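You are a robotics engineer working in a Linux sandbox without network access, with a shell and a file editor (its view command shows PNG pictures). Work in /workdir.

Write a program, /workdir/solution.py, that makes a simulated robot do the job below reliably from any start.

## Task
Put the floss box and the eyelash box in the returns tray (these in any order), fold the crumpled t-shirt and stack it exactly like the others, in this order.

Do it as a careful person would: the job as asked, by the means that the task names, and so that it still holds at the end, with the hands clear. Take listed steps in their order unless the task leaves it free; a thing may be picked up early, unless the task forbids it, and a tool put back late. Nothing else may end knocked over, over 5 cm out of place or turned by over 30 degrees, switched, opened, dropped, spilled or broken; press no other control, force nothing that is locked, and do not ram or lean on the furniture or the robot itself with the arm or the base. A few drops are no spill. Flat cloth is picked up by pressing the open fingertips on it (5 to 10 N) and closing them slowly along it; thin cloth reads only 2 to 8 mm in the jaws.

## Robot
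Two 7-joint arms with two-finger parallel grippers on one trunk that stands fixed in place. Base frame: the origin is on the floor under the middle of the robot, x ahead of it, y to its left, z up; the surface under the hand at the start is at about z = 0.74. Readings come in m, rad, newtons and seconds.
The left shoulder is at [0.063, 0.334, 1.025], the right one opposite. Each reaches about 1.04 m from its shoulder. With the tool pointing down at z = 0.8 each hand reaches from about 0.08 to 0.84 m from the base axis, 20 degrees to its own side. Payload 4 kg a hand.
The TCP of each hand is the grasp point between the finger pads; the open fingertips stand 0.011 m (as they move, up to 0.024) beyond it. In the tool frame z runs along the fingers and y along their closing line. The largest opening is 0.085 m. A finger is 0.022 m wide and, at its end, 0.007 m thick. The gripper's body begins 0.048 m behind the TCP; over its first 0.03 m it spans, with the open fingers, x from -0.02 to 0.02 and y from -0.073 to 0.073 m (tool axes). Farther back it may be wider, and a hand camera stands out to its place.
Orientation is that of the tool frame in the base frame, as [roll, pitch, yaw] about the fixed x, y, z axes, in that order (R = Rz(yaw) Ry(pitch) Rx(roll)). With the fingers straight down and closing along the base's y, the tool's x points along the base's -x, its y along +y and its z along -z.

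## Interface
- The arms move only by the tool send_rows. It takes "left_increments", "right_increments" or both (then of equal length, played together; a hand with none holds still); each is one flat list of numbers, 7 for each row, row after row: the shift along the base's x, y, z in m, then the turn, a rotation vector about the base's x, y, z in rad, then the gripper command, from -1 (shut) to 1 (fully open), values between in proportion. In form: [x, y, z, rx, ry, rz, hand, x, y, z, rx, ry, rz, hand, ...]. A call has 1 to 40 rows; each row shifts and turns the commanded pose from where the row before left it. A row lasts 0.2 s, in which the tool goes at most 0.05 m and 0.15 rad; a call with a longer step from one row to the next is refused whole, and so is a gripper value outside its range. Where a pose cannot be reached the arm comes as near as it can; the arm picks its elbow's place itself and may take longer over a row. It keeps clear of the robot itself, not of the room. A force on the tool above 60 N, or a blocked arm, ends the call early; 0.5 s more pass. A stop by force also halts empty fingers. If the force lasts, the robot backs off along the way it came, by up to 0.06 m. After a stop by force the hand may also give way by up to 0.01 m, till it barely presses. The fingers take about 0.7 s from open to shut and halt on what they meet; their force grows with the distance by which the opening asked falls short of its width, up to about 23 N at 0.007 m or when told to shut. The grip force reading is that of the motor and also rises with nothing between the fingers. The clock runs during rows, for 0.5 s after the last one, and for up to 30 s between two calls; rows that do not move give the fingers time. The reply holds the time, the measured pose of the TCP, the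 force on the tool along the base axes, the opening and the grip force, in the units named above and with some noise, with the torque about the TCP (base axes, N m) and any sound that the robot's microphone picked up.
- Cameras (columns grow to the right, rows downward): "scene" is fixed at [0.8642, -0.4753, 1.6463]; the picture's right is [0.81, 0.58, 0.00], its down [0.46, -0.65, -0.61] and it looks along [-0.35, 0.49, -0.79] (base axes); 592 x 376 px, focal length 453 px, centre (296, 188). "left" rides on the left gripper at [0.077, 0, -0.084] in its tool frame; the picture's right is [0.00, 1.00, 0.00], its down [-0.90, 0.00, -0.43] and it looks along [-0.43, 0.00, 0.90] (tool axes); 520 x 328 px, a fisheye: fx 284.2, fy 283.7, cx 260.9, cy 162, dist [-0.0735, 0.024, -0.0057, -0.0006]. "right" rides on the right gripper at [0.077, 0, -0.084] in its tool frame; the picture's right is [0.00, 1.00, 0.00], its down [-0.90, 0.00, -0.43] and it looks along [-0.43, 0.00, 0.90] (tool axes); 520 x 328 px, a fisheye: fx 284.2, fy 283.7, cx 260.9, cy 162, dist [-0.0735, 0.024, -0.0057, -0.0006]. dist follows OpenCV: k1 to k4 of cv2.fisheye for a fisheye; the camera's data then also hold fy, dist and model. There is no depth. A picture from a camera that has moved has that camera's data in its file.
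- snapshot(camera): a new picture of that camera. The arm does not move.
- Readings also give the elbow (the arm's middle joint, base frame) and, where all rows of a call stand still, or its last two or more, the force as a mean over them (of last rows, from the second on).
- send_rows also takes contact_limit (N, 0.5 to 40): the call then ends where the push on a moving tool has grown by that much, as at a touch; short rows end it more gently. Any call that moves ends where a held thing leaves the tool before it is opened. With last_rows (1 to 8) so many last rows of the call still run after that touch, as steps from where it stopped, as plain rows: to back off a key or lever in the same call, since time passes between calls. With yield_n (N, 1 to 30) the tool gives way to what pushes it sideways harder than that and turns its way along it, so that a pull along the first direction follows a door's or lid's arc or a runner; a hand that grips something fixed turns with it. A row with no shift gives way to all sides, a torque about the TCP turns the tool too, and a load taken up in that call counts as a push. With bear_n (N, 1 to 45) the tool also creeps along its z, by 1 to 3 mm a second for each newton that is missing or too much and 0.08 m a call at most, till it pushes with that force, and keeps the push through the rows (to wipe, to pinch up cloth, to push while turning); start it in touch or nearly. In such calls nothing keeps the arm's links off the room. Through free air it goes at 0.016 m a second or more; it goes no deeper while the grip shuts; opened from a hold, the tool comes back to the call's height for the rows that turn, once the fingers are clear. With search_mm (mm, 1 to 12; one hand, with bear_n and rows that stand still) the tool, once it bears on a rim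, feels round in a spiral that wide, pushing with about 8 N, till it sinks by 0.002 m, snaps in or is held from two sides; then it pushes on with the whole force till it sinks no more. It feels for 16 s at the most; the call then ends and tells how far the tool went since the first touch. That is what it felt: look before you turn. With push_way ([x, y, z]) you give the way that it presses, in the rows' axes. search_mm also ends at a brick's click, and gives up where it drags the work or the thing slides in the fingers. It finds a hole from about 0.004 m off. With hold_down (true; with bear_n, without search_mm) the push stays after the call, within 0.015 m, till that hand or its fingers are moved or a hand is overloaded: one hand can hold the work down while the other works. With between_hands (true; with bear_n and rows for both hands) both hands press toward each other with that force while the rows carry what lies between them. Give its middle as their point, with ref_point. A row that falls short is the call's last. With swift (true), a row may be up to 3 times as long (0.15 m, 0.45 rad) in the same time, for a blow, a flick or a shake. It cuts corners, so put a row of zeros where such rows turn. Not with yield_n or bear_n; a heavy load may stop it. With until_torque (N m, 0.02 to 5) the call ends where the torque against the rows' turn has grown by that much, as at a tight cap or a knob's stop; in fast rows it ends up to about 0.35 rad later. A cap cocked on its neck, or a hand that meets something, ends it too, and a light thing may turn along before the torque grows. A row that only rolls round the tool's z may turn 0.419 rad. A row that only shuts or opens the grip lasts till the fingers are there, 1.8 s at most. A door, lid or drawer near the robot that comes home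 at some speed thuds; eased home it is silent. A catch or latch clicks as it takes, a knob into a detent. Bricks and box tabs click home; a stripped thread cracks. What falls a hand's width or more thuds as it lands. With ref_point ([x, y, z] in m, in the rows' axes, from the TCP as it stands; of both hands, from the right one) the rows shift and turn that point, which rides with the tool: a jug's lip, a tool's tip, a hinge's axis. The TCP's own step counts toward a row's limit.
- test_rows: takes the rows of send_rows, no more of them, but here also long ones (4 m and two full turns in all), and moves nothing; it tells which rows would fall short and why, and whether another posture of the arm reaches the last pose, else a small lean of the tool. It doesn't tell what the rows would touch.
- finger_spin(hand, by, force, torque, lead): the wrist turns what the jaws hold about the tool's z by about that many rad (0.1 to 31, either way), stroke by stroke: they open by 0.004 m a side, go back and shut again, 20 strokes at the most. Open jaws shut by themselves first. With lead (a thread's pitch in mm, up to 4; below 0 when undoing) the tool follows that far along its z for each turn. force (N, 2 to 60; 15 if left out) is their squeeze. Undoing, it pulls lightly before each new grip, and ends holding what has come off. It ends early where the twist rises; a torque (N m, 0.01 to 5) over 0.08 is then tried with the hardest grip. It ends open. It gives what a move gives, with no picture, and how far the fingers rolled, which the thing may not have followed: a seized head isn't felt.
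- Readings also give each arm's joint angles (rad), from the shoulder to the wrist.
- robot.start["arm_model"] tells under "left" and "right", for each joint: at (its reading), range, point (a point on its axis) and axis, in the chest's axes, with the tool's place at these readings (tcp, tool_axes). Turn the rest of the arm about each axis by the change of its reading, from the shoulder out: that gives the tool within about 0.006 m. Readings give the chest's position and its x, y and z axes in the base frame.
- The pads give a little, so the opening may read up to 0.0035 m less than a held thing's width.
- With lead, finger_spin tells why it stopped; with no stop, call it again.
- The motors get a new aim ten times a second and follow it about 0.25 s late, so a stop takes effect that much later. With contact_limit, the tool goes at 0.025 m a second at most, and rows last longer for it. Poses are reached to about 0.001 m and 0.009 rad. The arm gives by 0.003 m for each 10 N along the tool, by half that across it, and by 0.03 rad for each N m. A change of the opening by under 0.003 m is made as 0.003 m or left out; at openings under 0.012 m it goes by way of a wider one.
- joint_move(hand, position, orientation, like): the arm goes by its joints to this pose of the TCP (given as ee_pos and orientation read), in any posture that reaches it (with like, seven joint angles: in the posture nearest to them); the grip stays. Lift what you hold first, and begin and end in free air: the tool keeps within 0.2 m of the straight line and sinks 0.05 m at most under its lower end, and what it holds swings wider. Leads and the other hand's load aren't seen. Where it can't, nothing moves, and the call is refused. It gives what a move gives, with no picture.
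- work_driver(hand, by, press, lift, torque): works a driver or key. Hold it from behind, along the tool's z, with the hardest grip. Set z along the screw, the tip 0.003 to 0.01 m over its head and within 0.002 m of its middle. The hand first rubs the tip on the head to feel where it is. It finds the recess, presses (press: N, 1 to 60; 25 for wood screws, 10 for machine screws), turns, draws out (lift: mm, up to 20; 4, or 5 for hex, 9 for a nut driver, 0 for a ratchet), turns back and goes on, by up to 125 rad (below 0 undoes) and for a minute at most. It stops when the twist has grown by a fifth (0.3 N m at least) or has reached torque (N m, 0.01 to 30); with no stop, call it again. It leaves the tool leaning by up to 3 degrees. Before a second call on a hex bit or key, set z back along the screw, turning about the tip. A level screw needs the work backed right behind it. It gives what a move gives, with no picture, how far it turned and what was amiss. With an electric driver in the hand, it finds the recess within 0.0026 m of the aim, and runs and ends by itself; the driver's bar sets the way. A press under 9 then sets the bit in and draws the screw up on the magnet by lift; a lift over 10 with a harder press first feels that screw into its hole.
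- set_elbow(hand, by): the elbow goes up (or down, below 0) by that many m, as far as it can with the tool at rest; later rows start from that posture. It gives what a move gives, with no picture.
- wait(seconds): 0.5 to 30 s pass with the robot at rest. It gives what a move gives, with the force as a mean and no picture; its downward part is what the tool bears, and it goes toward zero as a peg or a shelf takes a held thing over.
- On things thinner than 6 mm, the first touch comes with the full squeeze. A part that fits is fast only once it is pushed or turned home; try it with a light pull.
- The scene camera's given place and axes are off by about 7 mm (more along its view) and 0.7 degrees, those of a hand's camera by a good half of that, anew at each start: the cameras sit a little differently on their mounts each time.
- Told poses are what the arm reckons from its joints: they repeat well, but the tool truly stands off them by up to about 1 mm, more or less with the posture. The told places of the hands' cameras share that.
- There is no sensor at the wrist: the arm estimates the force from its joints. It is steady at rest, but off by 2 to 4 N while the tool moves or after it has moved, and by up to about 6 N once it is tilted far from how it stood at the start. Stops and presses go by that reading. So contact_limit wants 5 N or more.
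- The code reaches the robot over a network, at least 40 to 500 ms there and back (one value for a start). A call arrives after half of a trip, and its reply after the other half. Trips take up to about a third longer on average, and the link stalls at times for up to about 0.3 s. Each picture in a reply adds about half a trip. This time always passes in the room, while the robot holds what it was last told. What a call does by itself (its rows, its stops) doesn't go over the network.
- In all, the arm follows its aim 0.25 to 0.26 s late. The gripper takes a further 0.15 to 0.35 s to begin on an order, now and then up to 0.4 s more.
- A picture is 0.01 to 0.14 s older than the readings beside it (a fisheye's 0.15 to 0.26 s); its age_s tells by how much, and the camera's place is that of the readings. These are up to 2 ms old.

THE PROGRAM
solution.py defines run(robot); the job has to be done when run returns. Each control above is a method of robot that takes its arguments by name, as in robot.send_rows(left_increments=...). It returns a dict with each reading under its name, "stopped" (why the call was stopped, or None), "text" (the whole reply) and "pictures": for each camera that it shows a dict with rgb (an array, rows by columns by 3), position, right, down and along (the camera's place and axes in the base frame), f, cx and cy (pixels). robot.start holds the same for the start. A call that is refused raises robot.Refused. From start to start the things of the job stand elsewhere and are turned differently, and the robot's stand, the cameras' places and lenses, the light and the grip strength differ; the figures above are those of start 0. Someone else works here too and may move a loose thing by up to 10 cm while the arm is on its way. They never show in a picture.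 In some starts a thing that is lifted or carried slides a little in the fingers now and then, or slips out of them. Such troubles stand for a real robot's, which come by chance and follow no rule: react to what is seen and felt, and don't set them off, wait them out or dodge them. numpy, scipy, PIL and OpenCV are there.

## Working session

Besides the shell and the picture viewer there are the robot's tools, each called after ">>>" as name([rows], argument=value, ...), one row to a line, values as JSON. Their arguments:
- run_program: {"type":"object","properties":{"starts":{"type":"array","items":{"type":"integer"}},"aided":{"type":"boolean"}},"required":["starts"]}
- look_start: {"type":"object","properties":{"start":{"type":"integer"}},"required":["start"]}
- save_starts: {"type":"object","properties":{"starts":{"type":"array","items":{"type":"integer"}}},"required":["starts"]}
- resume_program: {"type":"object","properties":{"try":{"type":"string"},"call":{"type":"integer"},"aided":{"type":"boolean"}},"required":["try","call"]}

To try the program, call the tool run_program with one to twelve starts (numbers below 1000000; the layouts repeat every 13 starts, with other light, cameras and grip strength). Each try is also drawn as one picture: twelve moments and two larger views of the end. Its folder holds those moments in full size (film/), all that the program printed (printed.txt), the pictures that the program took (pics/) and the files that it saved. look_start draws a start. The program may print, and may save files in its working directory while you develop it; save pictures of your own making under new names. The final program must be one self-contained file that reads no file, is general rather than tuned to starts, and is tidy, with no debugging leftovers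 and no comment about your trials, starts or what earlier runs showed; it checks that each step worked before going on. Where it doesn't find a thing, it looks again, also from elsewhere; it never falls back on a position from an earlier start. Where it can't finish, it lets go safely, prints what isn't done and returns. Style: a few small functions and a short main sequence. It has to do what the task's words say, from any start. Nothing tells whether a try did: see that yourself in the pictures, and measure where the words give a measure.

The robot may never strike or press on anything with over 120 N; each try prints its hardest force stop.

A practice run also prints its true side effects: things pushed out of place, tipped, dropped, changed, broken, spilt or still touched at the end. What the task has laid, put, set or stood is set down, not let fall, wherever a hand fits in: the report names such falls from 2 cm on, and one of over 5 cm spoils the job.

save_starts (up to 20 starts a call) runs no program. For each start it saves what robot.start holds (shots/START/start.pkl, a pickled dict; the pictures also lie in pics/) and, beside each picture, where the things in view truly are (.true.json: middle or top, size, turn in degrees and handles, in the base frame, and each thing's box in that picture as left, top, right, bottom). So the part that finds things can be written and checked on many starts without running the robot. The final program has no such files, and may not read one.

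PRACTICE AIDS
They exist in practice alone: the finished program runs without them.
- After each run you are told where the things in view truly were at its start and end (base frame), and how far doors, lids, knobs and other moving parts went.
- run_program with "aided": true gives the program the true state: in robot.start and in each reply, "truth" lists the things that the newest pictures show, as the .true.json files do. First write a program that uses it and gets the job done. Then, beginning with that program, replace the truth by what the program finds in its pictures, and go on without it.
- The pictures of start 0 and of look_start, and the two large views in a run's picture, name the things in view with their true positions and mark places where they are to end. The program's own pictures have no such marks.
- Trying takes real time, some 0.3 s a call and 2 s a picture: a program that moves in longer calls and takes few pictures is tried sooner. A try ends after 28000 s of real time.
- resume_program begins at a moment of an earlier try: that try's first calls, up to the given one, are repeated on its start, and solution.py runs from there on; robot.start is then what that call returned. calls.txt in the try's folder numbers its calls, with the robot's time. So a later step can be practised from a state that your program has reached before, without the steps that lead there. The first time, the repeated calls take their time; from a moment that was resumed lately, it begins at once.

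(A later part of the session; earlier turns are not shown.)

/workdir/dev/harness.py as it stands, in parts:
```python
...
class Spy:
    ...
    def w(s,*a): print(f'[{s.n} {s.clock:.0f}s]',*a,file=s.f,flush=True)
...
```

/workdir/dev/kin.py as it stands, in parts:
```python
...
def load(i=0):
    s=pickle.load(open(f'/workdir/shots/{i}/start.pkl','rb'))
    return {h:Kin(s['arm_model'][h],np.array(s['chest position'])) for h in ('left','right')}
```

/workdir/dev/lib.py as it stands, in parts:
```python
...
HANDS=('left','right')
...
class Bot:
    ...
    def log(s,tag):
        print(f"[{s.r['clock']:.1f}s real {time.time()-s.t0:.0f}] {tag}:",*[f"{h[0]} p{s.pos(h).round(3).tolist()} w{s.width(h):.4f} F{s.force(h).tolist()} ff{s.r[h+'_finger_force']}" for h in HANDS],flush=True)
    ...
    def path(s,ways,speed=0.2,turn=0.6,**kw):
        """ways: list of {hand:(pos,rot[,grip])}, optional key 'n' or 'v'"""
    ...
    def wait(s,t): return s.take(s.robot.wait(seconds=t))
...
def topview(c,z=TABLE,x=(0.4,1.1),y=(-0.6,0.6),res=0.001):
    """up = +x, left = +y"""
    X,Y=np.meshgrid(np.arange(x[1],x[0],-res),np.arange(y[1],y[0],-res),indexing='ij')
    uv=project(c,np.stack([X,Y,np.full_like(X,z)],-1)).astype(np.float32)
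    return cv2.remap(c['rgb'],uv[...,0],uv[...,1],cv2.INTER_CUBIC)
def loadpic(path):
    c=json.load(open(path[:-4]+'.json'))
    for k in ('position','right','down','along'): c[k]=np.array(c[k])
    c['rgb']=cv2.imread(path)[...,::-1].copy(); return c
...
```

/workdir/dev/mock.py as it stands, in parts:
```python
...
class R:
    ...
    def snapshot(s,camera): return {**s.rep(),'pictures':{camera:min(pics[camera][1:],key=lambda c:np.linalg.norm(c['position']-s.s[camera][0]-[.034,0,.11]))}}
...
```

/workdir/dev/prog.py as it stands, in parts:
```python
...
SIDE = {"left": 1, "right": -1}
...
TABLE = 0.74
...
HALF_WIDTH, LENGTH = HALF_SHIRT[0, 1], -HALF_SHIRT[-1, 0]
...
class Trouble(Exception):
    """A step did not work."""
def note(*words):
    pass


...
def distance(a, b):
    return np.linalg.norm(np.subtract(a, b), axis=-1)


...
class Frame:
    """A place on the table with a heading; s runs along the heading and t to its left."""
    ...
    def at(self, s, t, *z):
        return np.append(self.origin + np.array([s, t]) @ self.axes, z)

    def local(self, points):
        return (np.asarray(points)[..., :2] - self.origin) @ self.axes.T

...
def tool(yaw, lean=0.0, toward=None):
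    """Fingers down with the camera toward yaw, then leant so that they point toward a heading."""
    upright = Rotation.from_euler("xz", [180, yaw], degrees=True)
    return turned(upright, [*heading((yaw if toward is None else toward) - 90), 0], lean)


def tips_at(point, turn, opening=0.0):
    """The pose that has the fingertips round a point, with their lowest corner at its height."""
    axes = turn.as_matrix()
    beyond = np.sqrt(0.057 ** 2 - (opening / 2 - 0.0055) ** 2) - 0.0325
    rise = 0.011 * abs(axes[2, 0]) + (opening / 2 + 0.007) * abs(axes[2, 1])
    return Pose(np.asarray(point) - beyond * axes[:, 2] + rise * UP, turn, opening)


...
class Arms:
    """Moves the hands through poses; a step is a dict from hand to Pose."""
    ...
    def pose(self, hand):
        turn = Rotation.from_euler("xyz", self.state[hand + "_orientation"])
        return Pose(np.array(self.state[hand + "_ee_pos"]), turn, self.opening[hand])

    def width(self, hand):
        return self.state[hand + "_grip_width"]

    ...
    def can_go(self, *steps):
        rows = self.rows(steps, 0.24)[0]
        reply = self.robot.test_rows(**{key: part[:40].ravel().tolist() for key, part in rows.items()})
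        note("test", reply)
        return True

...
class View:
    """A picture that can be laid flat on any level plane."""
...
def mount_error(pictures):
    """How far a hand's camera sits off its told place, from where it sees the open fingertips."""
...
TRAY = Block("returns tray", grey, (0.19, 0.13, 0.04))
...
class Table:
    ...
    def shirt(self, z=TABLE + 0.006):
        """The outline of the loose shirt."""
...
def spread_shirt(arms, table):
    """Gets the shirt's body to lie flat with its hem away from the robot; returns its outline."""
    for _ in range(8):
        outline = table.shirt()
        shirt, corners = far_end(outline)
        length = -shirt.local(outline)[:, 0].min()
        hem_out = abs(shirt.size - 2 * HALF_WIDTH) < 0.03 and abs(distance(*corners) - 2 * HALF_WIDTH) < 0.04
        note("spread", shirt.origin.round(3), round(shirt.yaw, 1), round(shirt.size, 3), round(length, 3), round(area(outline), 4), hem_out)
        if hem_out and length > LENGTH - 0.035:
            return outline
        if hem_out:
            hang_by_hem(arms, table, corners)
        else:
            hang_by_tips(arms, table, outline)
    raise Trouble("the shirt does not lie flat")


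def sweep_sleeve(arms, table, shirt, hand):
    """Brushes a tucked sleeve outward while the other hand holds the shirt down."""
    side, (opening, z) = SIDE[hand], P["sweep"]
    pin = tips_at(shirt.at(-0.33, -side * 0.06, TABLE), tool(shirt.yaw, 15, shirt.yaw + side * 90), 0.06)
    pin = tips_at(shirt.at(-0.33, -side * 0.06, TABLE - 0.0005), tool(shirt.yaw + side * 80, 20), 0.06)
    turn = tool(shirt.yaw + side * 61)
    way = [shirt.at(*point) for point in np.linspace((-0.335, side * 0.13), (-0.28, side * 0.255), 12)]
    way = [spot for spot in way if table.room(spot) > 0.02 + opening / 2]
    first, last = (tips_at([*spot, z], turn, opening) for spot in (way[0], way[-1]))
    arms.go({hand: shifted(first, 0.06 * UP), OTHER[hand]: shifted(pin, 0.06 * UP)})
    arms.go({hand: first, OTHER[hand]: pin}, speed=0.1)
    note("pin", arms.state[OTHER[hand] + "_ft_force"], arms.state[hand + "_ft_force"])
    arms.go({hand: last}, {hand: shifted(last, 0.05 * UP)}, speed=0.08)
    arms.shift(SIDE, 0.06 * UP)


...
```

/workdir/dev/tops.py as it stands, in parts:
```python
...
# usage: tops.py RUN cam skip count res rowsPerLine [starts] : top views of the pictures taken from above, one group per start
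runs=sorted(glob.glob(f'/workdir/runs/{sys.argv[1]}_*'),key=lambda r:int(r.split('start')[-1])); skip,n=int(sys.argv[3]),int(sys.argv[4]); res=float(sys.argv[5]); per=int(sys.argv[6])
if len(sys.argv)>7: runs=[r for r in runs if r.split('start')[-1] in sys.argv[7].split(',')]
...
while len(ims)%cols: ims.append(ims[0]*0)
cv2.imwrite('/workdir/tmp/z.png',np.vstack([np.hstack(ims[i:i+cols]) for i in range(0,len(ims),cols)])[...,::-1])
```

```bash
            im=np.ascontiguousarray(np.clip(np.dstack([p.merged(a[1],lambda c:c[...,k],z) for k in (2,1,0)])*160,0,255).astype(np.uint8))
            cv2.imwrite(f'top{s.k:02d}.png',im[::-1,::-1]); np.save(f'top{s.k:02d}.npy',a[2])
            t=s.truth.get('pink t-shirt')
            s.w(f'top{s.k:02d}',*([ 'own',np.round(t['own_corners'],3).tolist(),'neck',t['neck'],'open',t['lies_open'],'TOP',t['top_z']] if t else [])); s.k+=1
        else: s.w(*[re.sub(r'np\.float\d+\(([^)]*)\)',r'\1',str(x)) for x in a])
    def __getattr__(s,name):
        def call(**kw):
            s.n+=1
            try: r=getattr(s.r,name)(**kw)
            except s.r.Refused as e: s.w('REFUSED',name,e); raise
            s.clock=r.get('clock',s.clock)
            for t in r.get('truth',[]): s.truth[t['name']]=t
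            odd=[l for l in r['text'].split('\n') if not l.startswith(('left_','right_','clock','chest','left joints','right joints','stops so far'))]
            if name not in('snapshot','test_rows') and (r['stopped'] or odd): s.w('!',name,r['stopped'],odd)
            return r
        return call
def go(robot,prog,entry=None):
    spy=Spy(robot,prog); spy.w('P',getattr(prog,'P',None))
    try: (entry or prog.run)(spy)
    except Exception: spy.w(traceback.format_exc()); print('CRASH',traceback.format_exc()[-300:])
    spy.w('end real',round(time.time()-spy.t0),spy.truth.get('pink t-shirt'))
E
cat > solution.py <<'E'
import sys; sys.path.insert(0,'/workdir/dev')
import prog, harness
def run(robot):
    harness.go(robot,prog)
E
cat > dev/mock.py <<'E'
"""offline smoke test: perfect arms, a flat world painted from a saved picture"""
import sys,glob,os,pickle; sys.path.insert(0,'/workdir/dev')
import numpy as np,cv2,prog,harness
from lib import loadpic
from scipy.spatial.transform import Rotation as Rot
run=sys.argv[1]
pics={h:[loadpic(f) for f in sorted(glob.glob(f'/workdir/runs/{run}/pics/*_{h}.png'))] for h in prog.SIDE}
class R:
    class Refused(Exception): pass
    def __init__(s):
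        s.s={}; s.w={}
        for h,g in prog.SIDE.items(): s.s[h]=(np.array([.5,g*.3,1.]),prog.tool(180)); s.w[h]=.085
        s.start={**s.rep(),'pictures':{h:pics[h][0] for h in pics}}
    def rep(s):
        r={'stopped':None,'text':'clock','clock':0}
        for h,(p,q) in s.s.items(): r.update({h+'_ee_pos':p.tolist(),h+'_orientation':q.as_euler('xyz').tolist(),h+'_grip_width':max(s.w[h],0.047),h+'_ft_force':[0,0,0],h+'_finger_force':0})
        return r
    def joint_move(s,hand,position,orientation,like): s.s[hand]=(np.array(position),Rot.from_euler('xyz',orientation)); return s.rep()
    def test_rows(s,**k): return s.rep()
    def wait(s,**k): return s.rep()
    def send_rows(s,**k):
        for h in s.s:
            rows=np.reshape(k.get(h+'_increments',[]),(-1,7)); assert len(rows)<=40
            for r in rows:
                assert np.linalg.norm(r[:3])<=.05 and np.linalg.norm(r[3:6])<=.15 and abs(r[6])<=1
                s.s[h]=(s.s[h][0]+r[:3],Rot.from_rotvec(r[3:6])*s.s[h][1]); s.w[h]=(r[6]+1)*.0425
        return s.rep()
    def snapshot(s,camera): return {**s.rep(),'pictures':{camera:min(pics[camera][1:],key=lambda c:np.linalg.norm(c['position']-s.s[camera][0]-[.034,0,.11]))}}
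os.chdir('/workdir/tmp'); r=R()
def entry(robot):
    arms=prog.Arms(robot); arms.unfold(); t=prog.Table(prog.Eyes(arms))
    def tryit(f,*a):
        try: return f(*a)
        except prog.Trouble as e: print(f.__name__,'trouble',e)
    for b in (prog.EYELASH,prog.FLOSS):
        pl=prog.first_sight(t.eyes,b); h=prog.pick_box(arms,t.eyes,b,pl); print(h); 
        if h: prog.set_box(arms,h,b,prog.hand_over_place(t),.74)
    print(prog.hand_over_place(t).origin)
    o=t.shirt(); prog.hang_by_tips(arms,t,o); print(prog.far_end(o)[0].size)
    H=np.vstack([prog.HALF_SHIRT,(prog.HALF_SHIRT*[1,-1])[::-1]]); o=np.vstack([np.linspace(H[i-1],H[i],150) for i in range(len(H))])+[t.hem,t.middle]
    f,c=prog.far_end(o); print(f.origin,f.yaw,f.size,c); prog.hang_by_hem(arms,t,c); prog.sweep_sleeve(arms,t,f,'left'); prog.open_sleeves(arms,t,o)
    t.shirt=lambda z=0:o
    tryit(prog.stack,arms,t,prog.fold_hem_up(arms,t,prog.fold_sides(arms,t,o))); prog.let_go(arms)
harness.go(r,prog,entry); print(open('log.txt').read())
E
time python dev/mock.py 013_start1 | cut -c1-250
```

```text
right
left
[ 0.563 -0.11 ]
0.29750824930406733
[ 0.918 -0.025] 0.0 0.32 [array([0.918, 0.135]), array([ 0.918, -0.185])]
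[0 0s] P {'sweep': (0.05, 0.7445), 'sleeve_depth': 0.3, 'slack': 0.015, 'slack2': 0.033, 'roll': 25, 'land': 0.085, 'stop': None}
[11 0s] fit returns tray 0.66 [0.75  0.328] 15.0
[11 0s] fit returns tray 0.79 [0.756 0.33 ] 16.0
[11 0s] fit returns tray 0.72 [0.756 0.328] 16.0
[11 0s] fit returns tray 0.52 [0.754 0.33 ] 16.0
[11 0s] fit returns tray 0.4 [0.41  0.144] -90.0
[11 0s] fit returns tray 0.44 [ 0.4   -0.402] 0.0
[11 0s] fit returns tray 0.32 [ 1.014 -0.68 ] 0.0
[11 0s] fit returns tray 0.5 [0.752 0.322] 14.0
[13 0s] fit returns tray 0.79 [0.756 0.33 ] 16.0
[17 0s] pile [ 0.813 -0.352] -15.4 [0.222 0.182] 0.795 [0.1   0.108]
[17 0s] table 0.498 0.918 -0.024999999999999883
[17 0s] fit eyelash box 0.69 [ 0.608 -0.238] 84.0
[17 0s] fit eyelash box 0.68 [ 0.616 -0.242] 82.0
[17 0s] fit eyelash box 0.68 [ 0.614 -0.244] 83.0
[17 0s] fit eyelash box 0.25 [ 0.69  -0.058] -90.0
[17 0s] fit eyelash box 0.76 [ 0.606 -0.236] 83.0
[17 0s] fit eyelash box 0.25 [ 0.562 -0.506] -90.0
[17 0s] fit eyelash box 0.26 [ 0.662 -0.162] -3.0
[17 0s] fit eyelash box 0.25 [0.682 0.062] -90.0
[19 0s] fit eyelash box 0.87 [ 0.604 -0.238] 82.0
[26 0s] fit floss box 0.75 [0.556 0.29 ] 83.0
[26 0s] fit floss box 0.25 [0.574 0.5  ] -88.0
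[26 0s] fit floss box 0.7 [0.562 0.288] 83.0
[26 0s] fit floss box 0.26 [0.692 0.29 ] -88.0
[26 0s] fit floss box 0.67 [0.562 0.286] 83.0
[26 0s] fit floss box 0.71 [0.558 0.276] 84.0
[26 0s] fit floss box 0.68 [0.56  0.278] 84.0
[26 0s] fit floss box 0.25 [0.684 0.056] -88.0
[28 0s] fit floss box 0.84 [0.562 0.29 ] 83.0
[38 0s] top00
[38 0s] tips [array([0.56599998, 0.052     ]), array([ 0.76800001, -0.20999999])] 29.631952516710783 {'left': (array([0.578, 0.053]), array([180.,   0.,   4.])), 'right': (array([ 0.764, -0.199]), array([180.,   0.,  85.]))}
[41 0s] hold {'left': (0.047, [0, 0, 0], 0), 'right': (0.047, [0, 0, 0], 0)}
[43 0s] hold {'left': (0.047, [0, 0, 0], 0), 'right': (0.047, [0, 0, 0], 0)}
[49 0s] hold {'left': (0.047, [0, 0, 0], 0), 'right': (0.047, [0, 0, 0], 0)}
[50 0s] hold {'left': (0.047, [0, 0, 0], 0), 'right': (0.047, [0, 0, 0], 0)}
[55 0s] pin [0, 0, 0] [0, 0, 0]
[57 0s] sleeves [ 0.918 -0.025] 0.0 {'left': [0.214, 0.234, 0.254, 0.197], 'right': [0.214, 0.234, 0.254, 0.197]}
[57 0s] fold left 0.152 0.045
[57 0s] fold right 0.231 -0.034
[61 0s] hold {'left': (0.047, [0, 0, 0], 0), 'right': (0.047, [0, 0, 0], 0)}
[62 0s] test {'stopped': None, 'text': 'clock', 'clock': 0, 'left_ee_pos': [0.8816288236377949, 0.12953402613717663, 0.7649503043750032], 'left_orientation': [3.141592653589793, -0.6632251157578452, -0.17453292519943298], 'left_grip_width': 0.047, 'l
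[63 0s] hold {'left': (0.047, [0, 0, 0], 0), 'right': (0.047, [0, 0, 0], 0)}
[66 0s] first side [ 0.918 -0.025] 0.0 [0.16  0.16  0.16  0.209 0.244 0.179]
[66 0s] fold right 0.152 0.033
[66 0s] fold left 0.231 -0.046
[70 0s] hold {'right': (0.047, [0, 0, 0], 0), 'left': (0.047, [0, 0, 0], 0)}
[71 0s] test {'stopped': None, 'text': 'clock', 'clock': 0, 'left_ee_pos': [0.6023807119030049, -0.2534740860085042, 0.76447501858219], 'left_orientation': [3.141592653589793, -0.7330382858376184, -0.17453292519943298], 'left_grip_width': 0.047, 'lef
[72 0s] hold {'left': (0.047, [0, 0, 0], 0), 'right': (0.047, [0, 0, 0], 0)}
[75 0s] strip [ 0.696 -0.025] -90.0 [0.512 0.447] [array([0.   , 0.223, 0.223, 0.223, 0.223, 0.223]), array([0.15 , 0.188, 0.222, 0.222, 0.205, 0.166])]
[78 0s] hold {'left': (0.047, [0, 0, 0], 0), 'right': (0.047, [0, 0, 0], 0)}
[79 0s] hold {'left': (0.047, [0, 0, 0], 0), 'right': (0.047, [0, 0, 0], 0)}
[81 0s] packet [ 0.696 -0.025] -90.0 [0.512 0.447] 0.673
[85 0s] pile [ 0.813 -0.352] -15.4 [0.222 0.182] 0.795 [0.1   0.108]
[89 0s] hold {'right': (0.047, [0, 0, 0], 0)}
[90 0s] hold {'right': (0.047, [0, 0, 0], 0)}
[92 0s] hold {'right': (0.047, [0, 0, 0], 0)}
[98 0s] top01
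[98 0s] stacked [-0.286  0.104] [-0.059  0.463]
[102 0s] end real 21 None

real	0m22.137s
user	0m20.816s
sys	0m1.221s
```

```bash
cd /workdir; python - <<'E'
s=open('dev/prog.py').read()
s=s.replace('''        length = -shirt.local(outline)[:, 0].min()
        hem_out = abs(shirt.size - 2 * HALF_WIDTH) < 0.03 and abs(distance(*corners) - 2 * HALF_WIDTH) < 0.04
''','''        length = -shirt.local(outline)[:, 0].min()
        hem_out = all(distance(corner, shirt.at(0, side * HALF_WIDTH)) < 0.025 for corner, side in zip(corners, SIDE.values()))
''')
s=s.replace('''        note("test", reply)
''','''        note("test", {k: v for k, v in reply.items() if not k.startswith(("left_", "right_"))})
''')
s=s.replace('''    pin = tips_at(shirt.at(-0.33, -side * 0.06, TABLE), tool(shirt.yaw, 15, shirt.yaw + side * 90), 0.06)
''','')
open('dev/prog.py','w').write(s)
E
python dev/mock.py 013_start1 | grep -i -A5 "crash\|Traceback"
```

```text
(no output)
```

>>> run_program(starts=[0,3,9], aided=true)

```text
start 0: the program ran to its end; ended at 199 s after 94 calls; force stops 0; side effects: none; picture: runs/015_start0/film.png
truly, at the start (base frame, m): floss box middle [0.592, 0.32, 0.752], turned 15.0 degrees; returns top [0.767, 0.358, 0.744], turned -89.0 degrees; eyelash box middle [0.583, -0.277, 0.75], turned -165.0 degrees; pink t-shirt middle [0.746, 0.118, 0.752], its own corners (two of the hem, then the upper outer ends) [[0.893, 0.18, 0.762], [0.693, 0.121, 0.771], [0.688, -0.119, 0.741], [0.626, 0.206, 0.753]], the middle of its top edge [0.801, 0.107, 0.742], 42% lying open; returns tray middle [0.767, 0.358, 0.76], turned -89.0 degrees; folded pink t-shirt middle [0.824, -0.273, 0.792], turned -111.0 degrees; folded pink t-shirt middle [0.821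, -0.273, 0.771], turned -110.0 degrees; folded pink t-shirt middle [0.825, -0.278, 0.75], turned -112.0 degrees
truly, at the end (base frame, m): floss box middle [0.807, 0.361, 0.756], turned 92.0 degrees; returns top [0.767, 0.358, 0.744], turned -89.0 degrees; eyelash box middle [0.73, 0.361, 0.754], turned -178.0 degrees; pink t-shirt middle [0.689, -0.03, 0.749], its own corners (two of the hem, then the upper outer ends) [[0.805, 0.186, 0.756], [0.909, -0.069, 0.749], [0.646, -0.225, 0.768], [0.637, -0.036, 0.774]], the middle of its top edge [0.58, -0.098, 0.76], 64% lying open; returns tray middle [0.767, 0.358, 0.76], turned -89.0 degrees; folded pink t-shirt middle [0.824, -0.273, 0.792], turned -111.0 degrees; folded pink t-shirt middle [0.821, -0.273, 0.771], turned -110.0 degrees
Not done: the cloth is not in the fingers

start 3: the program ran to its end; ended at 154 s after 70 calls; force stops 0; side effects: none; picture: runs/015_start3/film.png
truly, at the start (base frame, m): floss box middle [0.562, 0.297, 0.752], turned -5.0 degrees; returns top [0.746, 0.31, 0.744], turned -76.0 degrees; eyelash box middle [0.604, -0.387, 0.75], turned -173.0 degrees; pink t-shirt middle [0.701, 0.046, 0.752], its own corners (two of the hem, then the upper outer ends) [[0.856, 0.083, 0.762], [0.649, 0.058, 0.771], [0.603, -0.178, 0.741], [0.597, 0.153, 0.753]], the middle of its top edge [0.753, 0.026, 0.742], 42% lying open; returns tray middle [0.746, 0.31, 0.76], turned -76.0 degrees
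truly, at the end (base frame, m): floss box middle [0.782, 0.317, 0.756], turned 104.0 degrees; returns top [0.746, 0.31, 0.744], turned -76.0 degrees; eyelash box middle [0.705, 0.3, 0.754], turned -166.0 degrees; pink t-shirt middle [0.635, 0.019, 0.747], its own corners (two of the hem, then the upper outer ends) [[0.835, 0.189, 0.742], [0.841, -0.135, 0.742], [0.535, -0.218, 0.745], [0.515, 0.237, 0.743]], the middle of its top edge [0.625, 0.017, 0.742], 72% lying open; folded pink t-shirt middle [0.876, -0.272, 0.792], turned -102.0 degrees; folded pink t-shirt middle [0.874, -0.274, 0.771], turned -102.0 degrees; folded pink t-shirt middle [0.877, -0.275, 0.75], turned -106.0 degrees; returns tray middle [0.746, 0.31, 0.76], turned -76.0 degrees
Not done: a hand did not reach its place

start 9: the program ran to its end; ended at 174 s after 83 calls; force stops 0; side effects: none; picture: runs/015_start9/film.png
truly, at the start (base frame, m): floss box middle [0.563, 0.392, 0.752], turned 8.0 degrees; returns top [0.753, 0.48, 0.744], turned -81.0 degrees; eyelash box middle [0.567, -0.233, 0.75], turned 164.0 degrees; pink t-shirt middle [0.652, 0.161, 0.752], its own corners (two of the hem, then the upper outer ends) [[0.773, 0.264, 0.763], [0.6, 0.148, 0.771], [0.666, -0.083, 0.741], [0.511, 0.209, 0.753]], the middle of its top edge [0.708, 0.166, 0.742], 41% lying open; returns tray middle [0.753, 0.48, 0.76], turned -81.0 degrees
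truly, at the end (base frame, m): floss box middle [0.793, 0.487, 0.756], turned 99.0 degrees; returns top [0.753, 0.48, 0.744], turned -81.0 degrees; eyelash box middle [0.715, 0.474, 0.754], turned -171.0 degrees; pink t-shirt middle [0.7, -0.001, 0.75], its own corners (two of the hem, then the upper outer ends) [[0.827, 0.236, 0.759], [0.904, -0.042, 0.75], [0.624, -0.198, 0.746], [0.683, -0.057, 0.757]], the middle of its top edge [0.622, -0.094, 0.763], 60% lying open; folded pink t-shirt middle [0.843, -0.272, 0.771], turned -55.0 degrees; folded pink t-shirt middle [0.845, -0.267, 0.792], turned -56.0 degrees; folded pink t-shirt middle [0.852, -0.274, 0.75], turned -57.0 degrees; returns tray middle [0.753, 0.48, 0.76], turned -81.0 degrees
Not done: a hand did not reach its place
CRASH go({hand: shifted(self.pose(hand), by) for hand in hands}, **options)
           ~~~~~~~^^^^^^^^^^^^^^^^^^^^^^^^^^^^^^^^^^^^^^^^^^^^^^^^^^^^^^^^^^^^^^^^^^^
  File "/workdir/dev/prog.py", line 169, in go
    raise Trouble("a hand did not reach its place")
prog.Trouble: a hand did not reach its place
```

```bash
cd /workdir; for s in 0 3 9; do echo == $s; grep -v " fit " runs/015_start$s/log.txt | cut -c1-420; done
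```

```text
== 0
[0 0s] P {'sweep': (0.05, 0.7445), 'sleeve_depth': 0.3, 'slack': 0.015, 'slack2': 0.033, 'roll': 25, 'land': 0.085, 'stop': None}
[17 33s] pile [ 0.82  -0.272] -19.3 [0.227 0.186] 0.789 [0.102 0.109]
[17 33s] table 0.496 0.916 0.04500000000000018
[42 90s] top00 own [[0.893, 0.181, 0.763], [0.693, 0.121, 0.771], [0.688, -0.119, 0.741], [0.626, 0.206, 0.753]] neck [0.801, 0.107, 0.742] open 0.42 TOP 0.788
[42 90s] spread [0.804 0.036] -38.5 0.32 0.249 0.0597 False
[42 90s] tips [array([0.62599999, 0.212     ]), array([ 0.67199999, -0.118     ])] -0.06444893776203742 {'left': (array([0.637, 0.208]), array([180.,   0., -20.])), 'right': (array([ 0.676, -0.107]), array([180.,   0.,  55.]))}
[45 100s] hold {'left': (0.0044, [-0.7, 2.6, 9.7], 4.9), 'right': (0.0044, [0.0, 2.4, 9.0], 23.2)}
[47 107s] hold {'left': (0.0048, [-1.4, 0.4, 0.6], 6.1), 'right': (0.0044, [0.3, 4.6, -1.7], 22.8)}
[53 116s] top01 own [[0.852, 0.208, 0.748], [0.828, -0.117, 0.742], [0.551, -0.18, 0.748], [0.519, 0.272, 0.742]] neck [0.625, 0.058, 0.742] open 0.73 TOP 0.775
[53 116s] spread [0.845 0.044] -4.7 0.321 0.349 0.1085 True
[56 122s] hold {'left': (0.002, [-0.1, -1.2, 4.2], 22.9), 'right': (0.0024, [0.5, 3.9, 3.0], 21.8)}
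[57 125s] hold {'left': (0.0024, [1.0, -0.3, -0.6], 22.9), 'right': (0.0024, [1.6, 4.7, -0.5], 23.1)}
[63 135s] top02 own [[0.909, 0.202, 0.744], [0.912, -0.102, 0.742], [0.564, -0.141, 0.755], [0.57, 0.261, 0.758]] neck [0.494, 0.023, 0.742] open 0.95 TOP 0.762
[63 135s] spread [0.916 0.043] 0.4 0.316 0.445 0.1434 True
[63 135s] sleeves [0.916 0.043] 0.4 {'left': [0.193, 0.209, 0.229, 0.178], 'right': [0.167, 0.197, 0.215, 0.202]}
[65 140s] pin [1.1, -0.3, 3.5] [-1.3, 0.3, 0.4]
[69 150s] pin [-1.7, 0.7, 4.4] [1.1, 1.8, -2.0]
[74 158s] top03 own [[0.858, 0.228, 0.755], [0.879, -0.075, 0.749], [0.581, -0.111, 0.76], [0.607, 0.021, 0.772]] neck [0.526, 0.007, 0.747] open 0.65 TOP 0.79
[74 158s] sleeves [0.883 0.077] 2.9 {'left': [0.082, 0.084, 0.054, 0.0], 'right': [0.198, 0.204, 0.2, 0.086]}
[76 164s] pin [0.0, 1.3, 2.2] [0.3, 3.6, 0.5]
[80 174s] pin [-1.5, 1.0, 5.1] [1.0, -0.2, 0.5]
[85 182s] top04 own [[0.807, 0.173, 0.755], [0.905, -0.074, 0.746], [0.646, -0.226, 0.768], [0.638, -0.04, 0.776]] neck [0.608, -0.101, 0.758] open 0.62 TOP 0.786
[85 182s] fold left 0.138 0.064
[85 182s] fold right 0.074 0.127
[89 190s] hold {'left': (0.0036, [-1.2, 0.9, 1.8], 22.8), 'right': (0.0, [0.9, 3.1, 6.3], 18.1)}
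[94 198s] end real 955 {'name': 'pink t-shirt', 'centre': [0.689, -0.03, 0.749], 'corners': [[0.806, 0.196, 0.756], [0.539, -0.027, 0.755], [0.633, -0.236, 0.751], [0.909, -0.069, 0.749]], 'top_z': 0.783, 'own_corners': [[0.805, 0.186, 0.756], [0.909, -0.069, 0.749], [0.646, -0.225, 0.768], [0.637, -0.036, 0.774]], 'lies_open': 0.64, 'neck': [0.58, -0.098, 0.76]}
== 3
[0 0s] P {'sweep': (0.05, 0.7445), 'sleeve_depth': 0.3, 'slack': 0.015, 'slack2': 0.033, 'roll': 25, 'land': 0.085, 'stop': None}
[17 35s] pile [ 0.869 -0.251] -16.9 [0.223 0.183] 0.801 [0.101 0.107]
[17 35s] table 0.496 0.916 0.020000000000000157
[53 115s] top00 own [[0.856, 0.083, 0.763], [0.649, 0.058, 0.771], [0.603, -0.178, 0.741], [0.597, 0.153, 0.753]] neck [0.753, 0.026, 0.742] open 0.42 TOP 0.788
[53 115s] spread [0.878 0.101] 6.1 0.088 0.339 0.06 False
[53 115s] tips [array([0.59600002, 0.15800001]), array([ 0.59399998, -0.178     ])] -8.341048041263619 {'left': (array([0.606, 0.152]), array([180.,  -0., -29.])), 'right': (array([ 0.599, -0.167]), array([180.,   0.,  47.]))}
[56 126s] hold {'left': (0.0031, [0.7, 3.8, 10.0], 11.2), 'right': (0.0039, [-1.2, 0.4, 10.4], 25.6)}
[58 133s] hold {'left': (0.0029, [-0.8, -0.1, 1.6], 25.8), 'right': (0.0039, [0.1, 2.6, -1.2], 25.5)}
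[64 142s] top01 own [[0.836, 0.192, 0.744], [0.841, -0.135, 0.742], [0.535, -0.218, 0.745], [0.515, 0.237, 0.743]] neck [0.625, 0.017, 0.742] open 0.72 TOP 0.785
[64 142s] spread [0.844 0.026] 1.5 0.318 0.333 0.1076 True
[70 153s] end real 538 {'name': 'pink t-shirt', 'centre': [0.635, 0.019, 0.747], 'corners': [[0.835, 0.189, 0.742], [0.511, 0.247, 0.754], [0.522, -0.219, 0.747], [0.841, -0.135, 0.742]], 'top_z': 0.784, 'own_corners': [[0.835, 0.189, 0.742], [0.841, -0.135, 0.742], [0.535, -0.218, 0.745], [0.515, 0.237, 0.743]], 'lies_open': 0.72, 'neck': [0.625, 0.017, 0.742]}
== 9
[0 0s] P {'sweep': (0.05, 0.7445), 'sleeve_depth': 0.3, 'slack': 0.015, 'slack2': 0.033, 'roll': 25, 'land': 0.085, 'stop': None}
[17 32s] pile [ 0.842 -0.266] 34.0 [0.224 0.184] 0.798 [0.101 0.107]
[17 32s] table 0.498 0.918 0.09500000000000022
[53 106s] top00 own [[0.773, 0.264, 0.763], [0.6, 0.148, 0.771], [0.666, -0.083, 0.741], [0.511, 0.209, 0.753]] neck [0.708, 0.166, 0.742] open 0.41 TOP 0.788
[53 106s] spread [0.732 0.096] -20.2 0.314 0.252 0.0595 False
[53 106s] tips [array([0.50400001, 0.208     ]), array([ 0.66000003, -0.084     ])] 20.11321138440546 {'left': (array([0.516, 0.209]), array([180.,   0.,   4.])), 'right': (array([ 0.658, -0.072]), array([180.,   0.,  75.]))}
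[56 118s] hold {'left': (0.0033, [0.5, -2.0, 9.8], 9.5), 'right': (0.004, [-1.3, -0.7, 10.4], 22.0)}
[58 124s] hold {'left': (0.0033, [-0.2, -2.2, -0.8], 9.6), 'right': (0.004, [-0.2, 0.3, 0.5], 21.7)}
[64 133s] top01 own [[0.856, 0.245, 0.742], [0.848, -0.079, 0.742], [0.528, -0.144, 0.741], [0.526, 0.315, 0.75]] neck [0.629, 0.085, 0.742] open 0.76 TOP 0.773
[64 133s] spread [0.856 0.082] -1.8 0.317 0.333 0.1087 True
[67 139s] hold {'left': (0.0033, [0.7, -1.3, 3.3], 21.6), 'right': (0.0033, [-0.8, 1.0, 3.1], 21.9)}
[68 142s] hold {'left': (0.0033, [1.5, -3.6, -1.8], 21.9), 'right': (0.0033, [-0.2, 3.9, 0.9], 21.4)}
[74 153s] top02 own [[0.911, 0.259, 0.742], [0.915, -0.033, 0.75], [0.561, -0.066, 0.753], [0.575, 0.328, 0.751]] neck [0.497, 0.079, 0.742] open 0.94 TOP 0.76
[74 153s] spread [0.916 0.105] 1.5 0.314 0.438 0.1397 True
[74 153s] sleeves [0.916 0.105] 1.5 {'left': [0.196, 0.219, 0.235, 0.172], 'right': [0.169, 0.188, 0.201, 0.194]}
[76 158s] pin [-1.2, -0.4, 4.3] [1.3, 0.7, 0.4]
[80 167s] pin [1.5, -0.1, 5.4] [0.5, 0.5, 0.8]
[83 174s] Traceback (most recent call last):
  File "/workdir/dev/prog.py", line 741, in run
    outline = open_sleeves(arms, table, spread_shirt(arms, table))
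  File "/workdir/dev/prog.py", line 643, in open_sleeves
    sweep_sleeve(arms, table, shirt, hand)
    ~~~~~~~~~~~~^^^^^^^^^^^^^^^^^^^^^^^^^^
  File "/workdir/dev/prog.py", line 630, in sweep_sleeve
    arms.go({hand: last}, {hand: shifted(last, 0.05 * UP)}, speed=0.08)
    ~~~~~~~^^^^^^^^^^^^^^^^^^^^^^^^^^^^^^^^^^^^^^^^^^^^^^^^^^^^^^^^^^^^
  File "/workdir/dev/prog.py", line 169, in go
    raise Trouble("a hand did not reach its place")
prog.Trouble: a hand did not reach its place

During handling of the above exception, another exception occurred:

Traceback (most recent call last):
  File "/workdir/dev/harness.py", line 30, in go
    try: (entry or prog.run)(spy)
         ~~~~~~~~~~~~~~~~~~~^^^^^
  File "/workdir/dev/prog.py", line 745, in run
    let_go(arms)
    ~~~~~~^^^^^^
  File "/workdir/dev/prog.py", line 522, in let_go
    arms.shift([hand], max(0, 0.95 - arms.pose(hand).position[2]) * UP)
    ~~~~~~~~~~^^^^^^^^^^^^^^^^^^^^^^^^^^^^^^^^^^^^^^^^^^^^^^^^^^^^^^^^^
  File "/workdir/dev/prog.py", line 183, in shift
    return self.go({hand: shifted(self.pose(hand), by) for hand in hands}, **options)
           ~~~~~~~^^^^^^^^^^^^^^^^^^^^^^^^^^^^^^^^^^^^^^^^^^^^^^^^^^^^^^^^^^^^^^^^^^^
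  File "/workdir/dev/prog.py", line 169, in go
    raise Trouble("a hand did not reach its place")
prog.Trouble: a hand did not reach its place

[83 174s] end real 782 {'name': 'pink t-shirt', 'centre': [0.7, -0.001, 0.75], 'corners': [[0.826, 0.24, 0.749], [0.565, -0.012, 0.749], [0.636, -0.201, 0.747], [0.907, -0.047, 0.742]], 'top_z': 0.786, 'own_corners': [[0.827, 0.236, 0.759], [0.904, -0.042, 0.75], [0.624, -0.198, 0.746], [0.683, -0.057, 0.757]], 'lies_open': 0.6, 'neck': [0.622, -0.094, 0.763]}
```

```bash
cd /workdir; cat > dev/tv.py <<'E'
import sys,glob,cv2,numpy as np
# usage: tv.py RUN sel(comma list of indices, negative ok, or all) scale groupsPerLine [starts]
runs=sorted(glob.glob(f'/workdir/runs/{sys.argv[1]}_*'),key=lambda r:int(r.split('start')[-1])); sc=float(sys.argv[3]); per=int(sys.argv[4])
if len(sys.argv)>5: runs=[r for r in runs if r.split('start')[-1] in sys.argv[5].split(',')]
F=[sorted(glob.glob(r+'/top*.png')) for r in runs]
sel=list(range(max(map(len,F)))) if sys.argv[2]=='all' else [int(x) for x in sys.argv[2].split(',')]
ims=[]
for r,fs in zip(runs,F):
    for k in sel:
        if not -len(fs)<=k<len(fs): ims.append(np.zeros((int(300*sc),int(300*sc),3),np.uint8)); continue
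        f=fs[k]; o=np.load(f[:-3]+'npy'); im=cv2.imread(f); c=int(699-((o[:,1].min()+o[:,1].max())/2+0.7)/0.002); c=min(max(c,150),550)
        im=cv2.resize(im[40:340,c-150:c+150],(int(300*sc),int(300*sc)),interpolation=cv2.INTER_AREA if sc<1 else cv2.INTER_CUBIC)
        cv2.putText(im,r.split('start')[-1]+' '+f[-6:-4],(2,12),0,0.45,(255,0,0),1); ims.append(im)
cols=len(sel)*per
while len(ims)%cols: ims.append(ims[0]*0)
cv2.imwrite('/workdir/tmp/z.png',np.vstack([np.hstack(ims[i:i+cols]) for i in range(0,len(ims),cols)]))
E
python dev/tv.py 015 all 0.9 1
```

```text
(no output)
```

View /workdir/tmp/z.png

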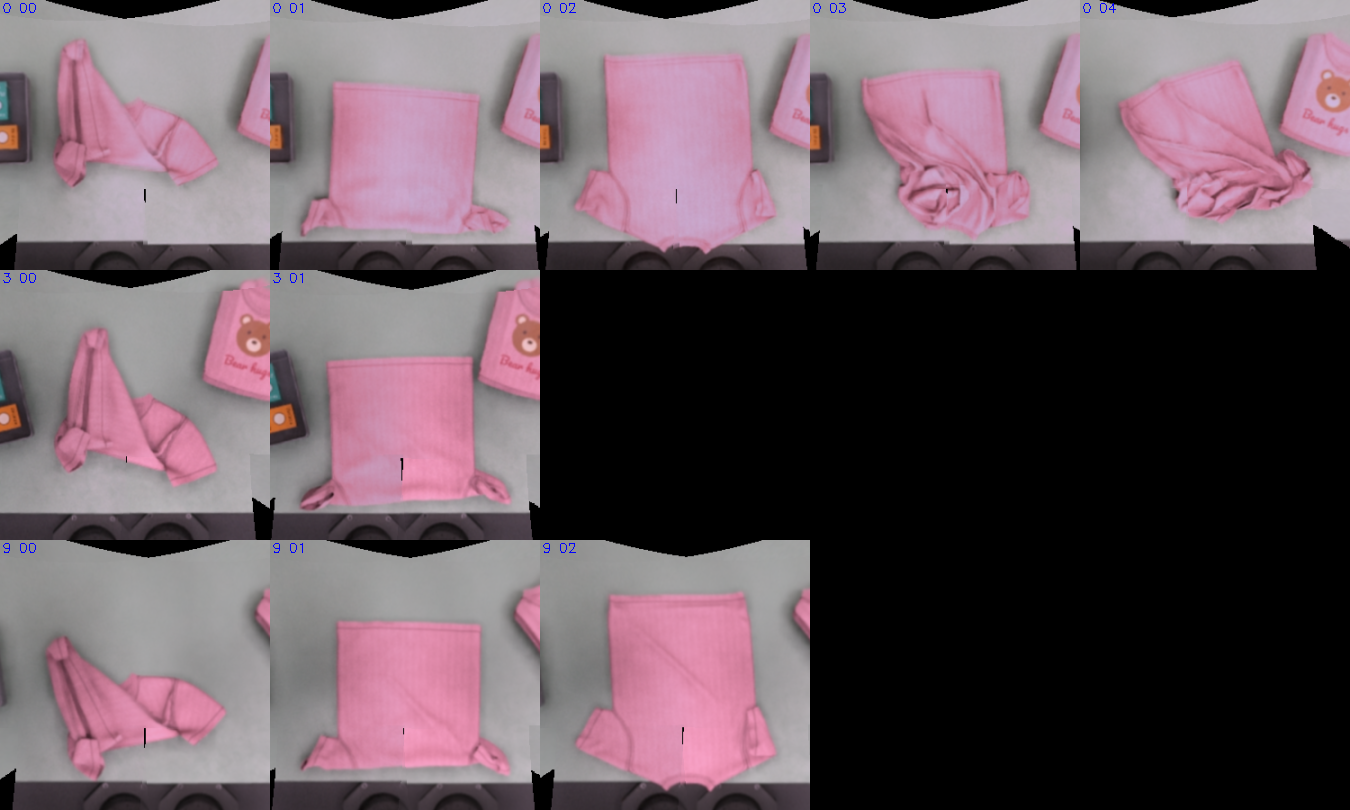

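```bash
cd /workdir; sed -n 62,75p runs/015_start0/calls.txt | cut -c1-330; echo; sed -n 63,70p runs/015_start3/calls.txt | cut -c1-330; echo; sed -n 74,84p runs/015_start9/calls.txt | cut -c1-330; grep " fit " runs/015_start3/log.txt | tail -22; ls runs/015_start9/film
```

```text
62 135.6 s snapshot
63 135.9 s snapshot
64 138.9 s send_rows
65 140.4 s send_rows
66 143.5 s send_rows
67 144.6 s send_rows
68 148.9 s send_rows
69 150.3 s send_rows
70 153.6 s send_rows
71 154.7 s send_rows
72 157.7 s send_rows
73 157.9 s snapshot
74 158.2 s snapshot
75 162.2 s send_rows

63 141.8 s snapshot
64 142.2 s snapshot
65 144.8 s send_rows
66 146.4 s send_rows
67 147.7 s send_rows
68 149.4 s send_rows
69 151.9 s send_rows
70 153.4 s send_rows

74 153.3 s snapshot
75 156.2 s send_rows
76 157.6 s send_rows
77 160.8 s send_rows
78 161.8 s send_rows
79 166.0 s send_rows
80 167.3 s send_rows
81 170.5 s send_rows
82 172.3 s send_rows
83 174.2 s send_rows
[17 35s] fit eyelash box 0.26 [ 0.584 -0.358] 2.0
[17 35s] fit eyelash box 0.25 [0.544 0.492] 0.0
[17 35s] fit eyelash box 0.25 [0.678 0.154] -90.0
[17 35s] fit eyelash box 0.7 [ 0.6  -0.39] -83.0
[17 35s] fit eyelash box 0.46 [ 0.602 -0.392] -86.0
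[17 35s] fit eyelash box 0.75 [ 0.606 -0.388] -82.0
[17 35s] fit eyelash box 0.51 [ 0.604 -0.386] -81.0
[17 35s] fit eyelash box 0.25 [0.636 0.038] -90.0
[19 45s] fit eyelash box 0.79 [ 0.606 -0.392] -82.0
[28 62s] fit eyelash box 0.8 [ 0.56  -0.246] -55.0
[30 67s] fit eyelash box 0.77 [ 0.56  -0.244] -54.0
[39 86s] fit eyelash box 0.85 [0.706 0.3  ] -76.0
[39 86s] fit floss box 0.71 [0.564 0.3  ] 84.0
[39 86s] fit floss box 0.26 [0.564 0.504] -88.0
[39 86s] fit floss box 0.57 [0.562 0.298] 84.0
[39 86s] fit floss box 0.3 [0.562 0.296] 84.0
[39 86s] fit floss box 0.66 [0.56  0.294] 84.0
[39 86s] fit floss box 0.62 [0.56  0.296] 86.0
[39 86s] fit floss box 0.61 [0.56  0.296] 84.0
[39 86s] fit floss box 0.37 [0.564 0.304] 88.0
[41 94s] fit floss box 0.86 [0.562 0.298] 84.0
[50 112s] fit floss box 0.82 [0.782 0.316] 13.0
00_0s.png
01_15s.png
02_27s.png
03_48s.png
04_59s.png
05_73s.png
06_94s.png
07_107s.png
08_122s.png
09_136s.png
10_156s.png
11_174s.png
```

View /workdir/runs/015_start9/film.png

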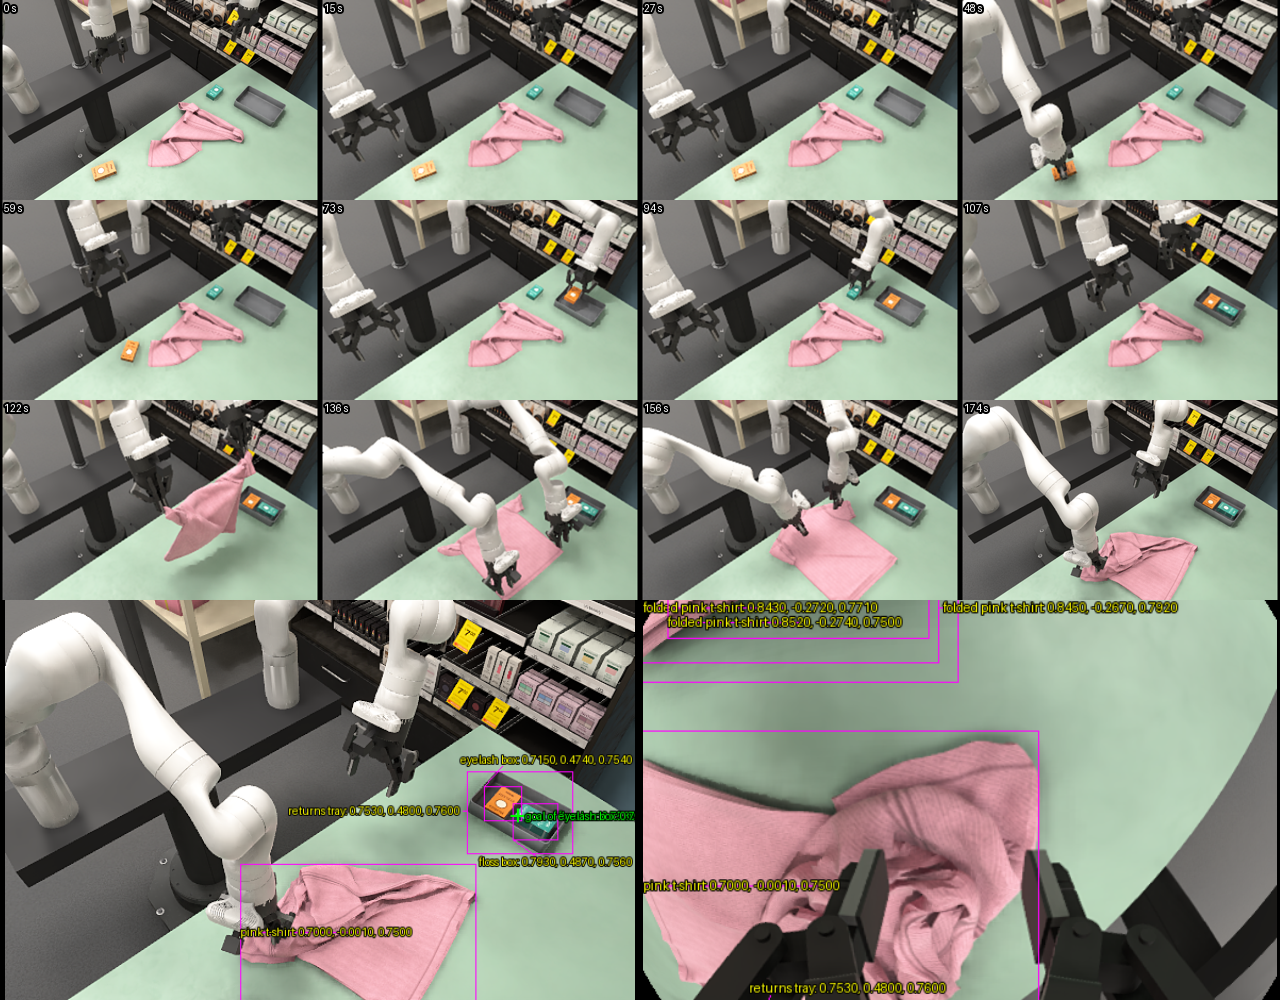

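```bash
cd /workdir; python - <<'E'
import sys,glob; sys.path.insert(0,'dev')
from lib import *
ims=[]
for r,ns,yc in (('015_start0',(62,63),0.043),('015_start9',(73,74),0.105)):
    row=[]
    for n,h,y in zip(ns,HANDS,((yc+0.03,yc+0.3),(yc-0.3,yc-0.03))):
        c=loadpic(glob.glob(f'runs/{r}/pics/{n:03d}_{h}.png')[0]); row.append(topview(c,0.745,(0.47,0.74),y,0.0007)[:385,:385])
    ims+=row
cv2.imwrite('tmp/z.png',np.hstack(ims)[...,::-1])
E
cat >> dev/harness.py <<'E'
def restore(robot,prog,run,**over):
    """Arms and Table as they were in an earlier try"""
    import glob,pickle
    from lib import loadpic
    arms=prog.Arms(robot); arms.state.update(robot.wait(seconds=0.5))
    for h in prog.SIDE: w=arms.width(h); arms.opening[h]=0 if w<0.012 else min(w,0.085)
    eyes=object.__new__(prog.Eyes); eyes.arms=arms; eyes.good=list(prog.SIDE)
    pics={h:[loadpic(f) for f in sorted(glob.glob(f'/workdir/runs/{run}/pics/*_{h}.png'))[:4]] for h in prog.SIDE}
    eyes.mount={h:prog.mount_error(pics[h]) for h in pics}; eyes.first=[prog.View(p,eyes.mount[h]) for h in pics for p in pics[h]]
    t=object.__new__(prog.Table); t.eyes=eyes; log=open(f'/workdir/runs/{run}/log.txt').read()
    num=lambda l:[float(x) for x in re.findall(r'-?\d+\.?\d*(?:e-?\d+)?',l)]
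    t.edge,t.hem,t.middle=num(re.search(r'\] table (.*)',log).group(1))[:3]
    p=num(re.search(r'\] pile (.*)',log).group(1)); t.pile=prog.Frame(p[:2],p[2],(p[3],p[4],p[5]-0.737))
    p=num(re.findall(r'fit returns tray (.*)',log)[-1]); t.tray=prog.Frame(p[1:3],p[3],prog.TRAY.size)
    return arms,t
E
python - <<'E'
s=open('/workdir/dev/harness.py').read()
s=s.replace("if not l.startswith(('left_','right_','clock','chest','left joints','right joints','stops so far'))","if not re.match(r'((left|right)_(ee_pos|orientation|ft_force|ft_torque|grip_width|finger_force|joint angles|elbow)|clock|chest|left joints|right joints|stops so far)',l)")
open('/workdir/dev/harness.py','w').write(s)
s=open('/workdir/dev/prog.py').read()
s=s.replace('''            raise Trouble("a hand did not reach its place")''','''            note("short", {hand: (pose.position.round(3), self.pose(hand).position.round(3), self.state[hand + "_ft_force"], self.state[hand + "_joint angles"]) for hand, pose in goal.items()})
            raise Trouble("a hand did not reach its place")''')
open('/workdir/dev/prog.py','w').write(s)
E
cat > solution.py <<'E'
import sys; sys.path.insert(0,'/workdir/dev')
import prog, harness
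from prog import *
def entry(robot):
    arms,table=harness.restore(robot,prog,'015_start9')
    go=arms.go
    def spy(*a,**k):
        r=go(*a,**k); robot.snapshot(camera='scene'); robot.snapshot(camera='left')
        robot.w({h:(arms.pose(h).position.round(3).tolist(),arms.state[h+'_ft_force'],arms.width(h)) for h in SIDE},robot.truth['pink t-shirt']['own_corners'][2:],robot.truth['pink t-shirt']['top_z']); return r
    shirt=Frame((0.916,0.105),1.5); arms.go=spy
    sweep_sleeve(arms,table,shirt,'left'); sweep_sleeve(arms,table,shirt,'right')
def run(robot):
    harness.go(robot,prog,entry)
E
```

```text
Traceback (most recent call last):
  File "<stdin>", line 7, in <module>
IndexError: list index out of range
```

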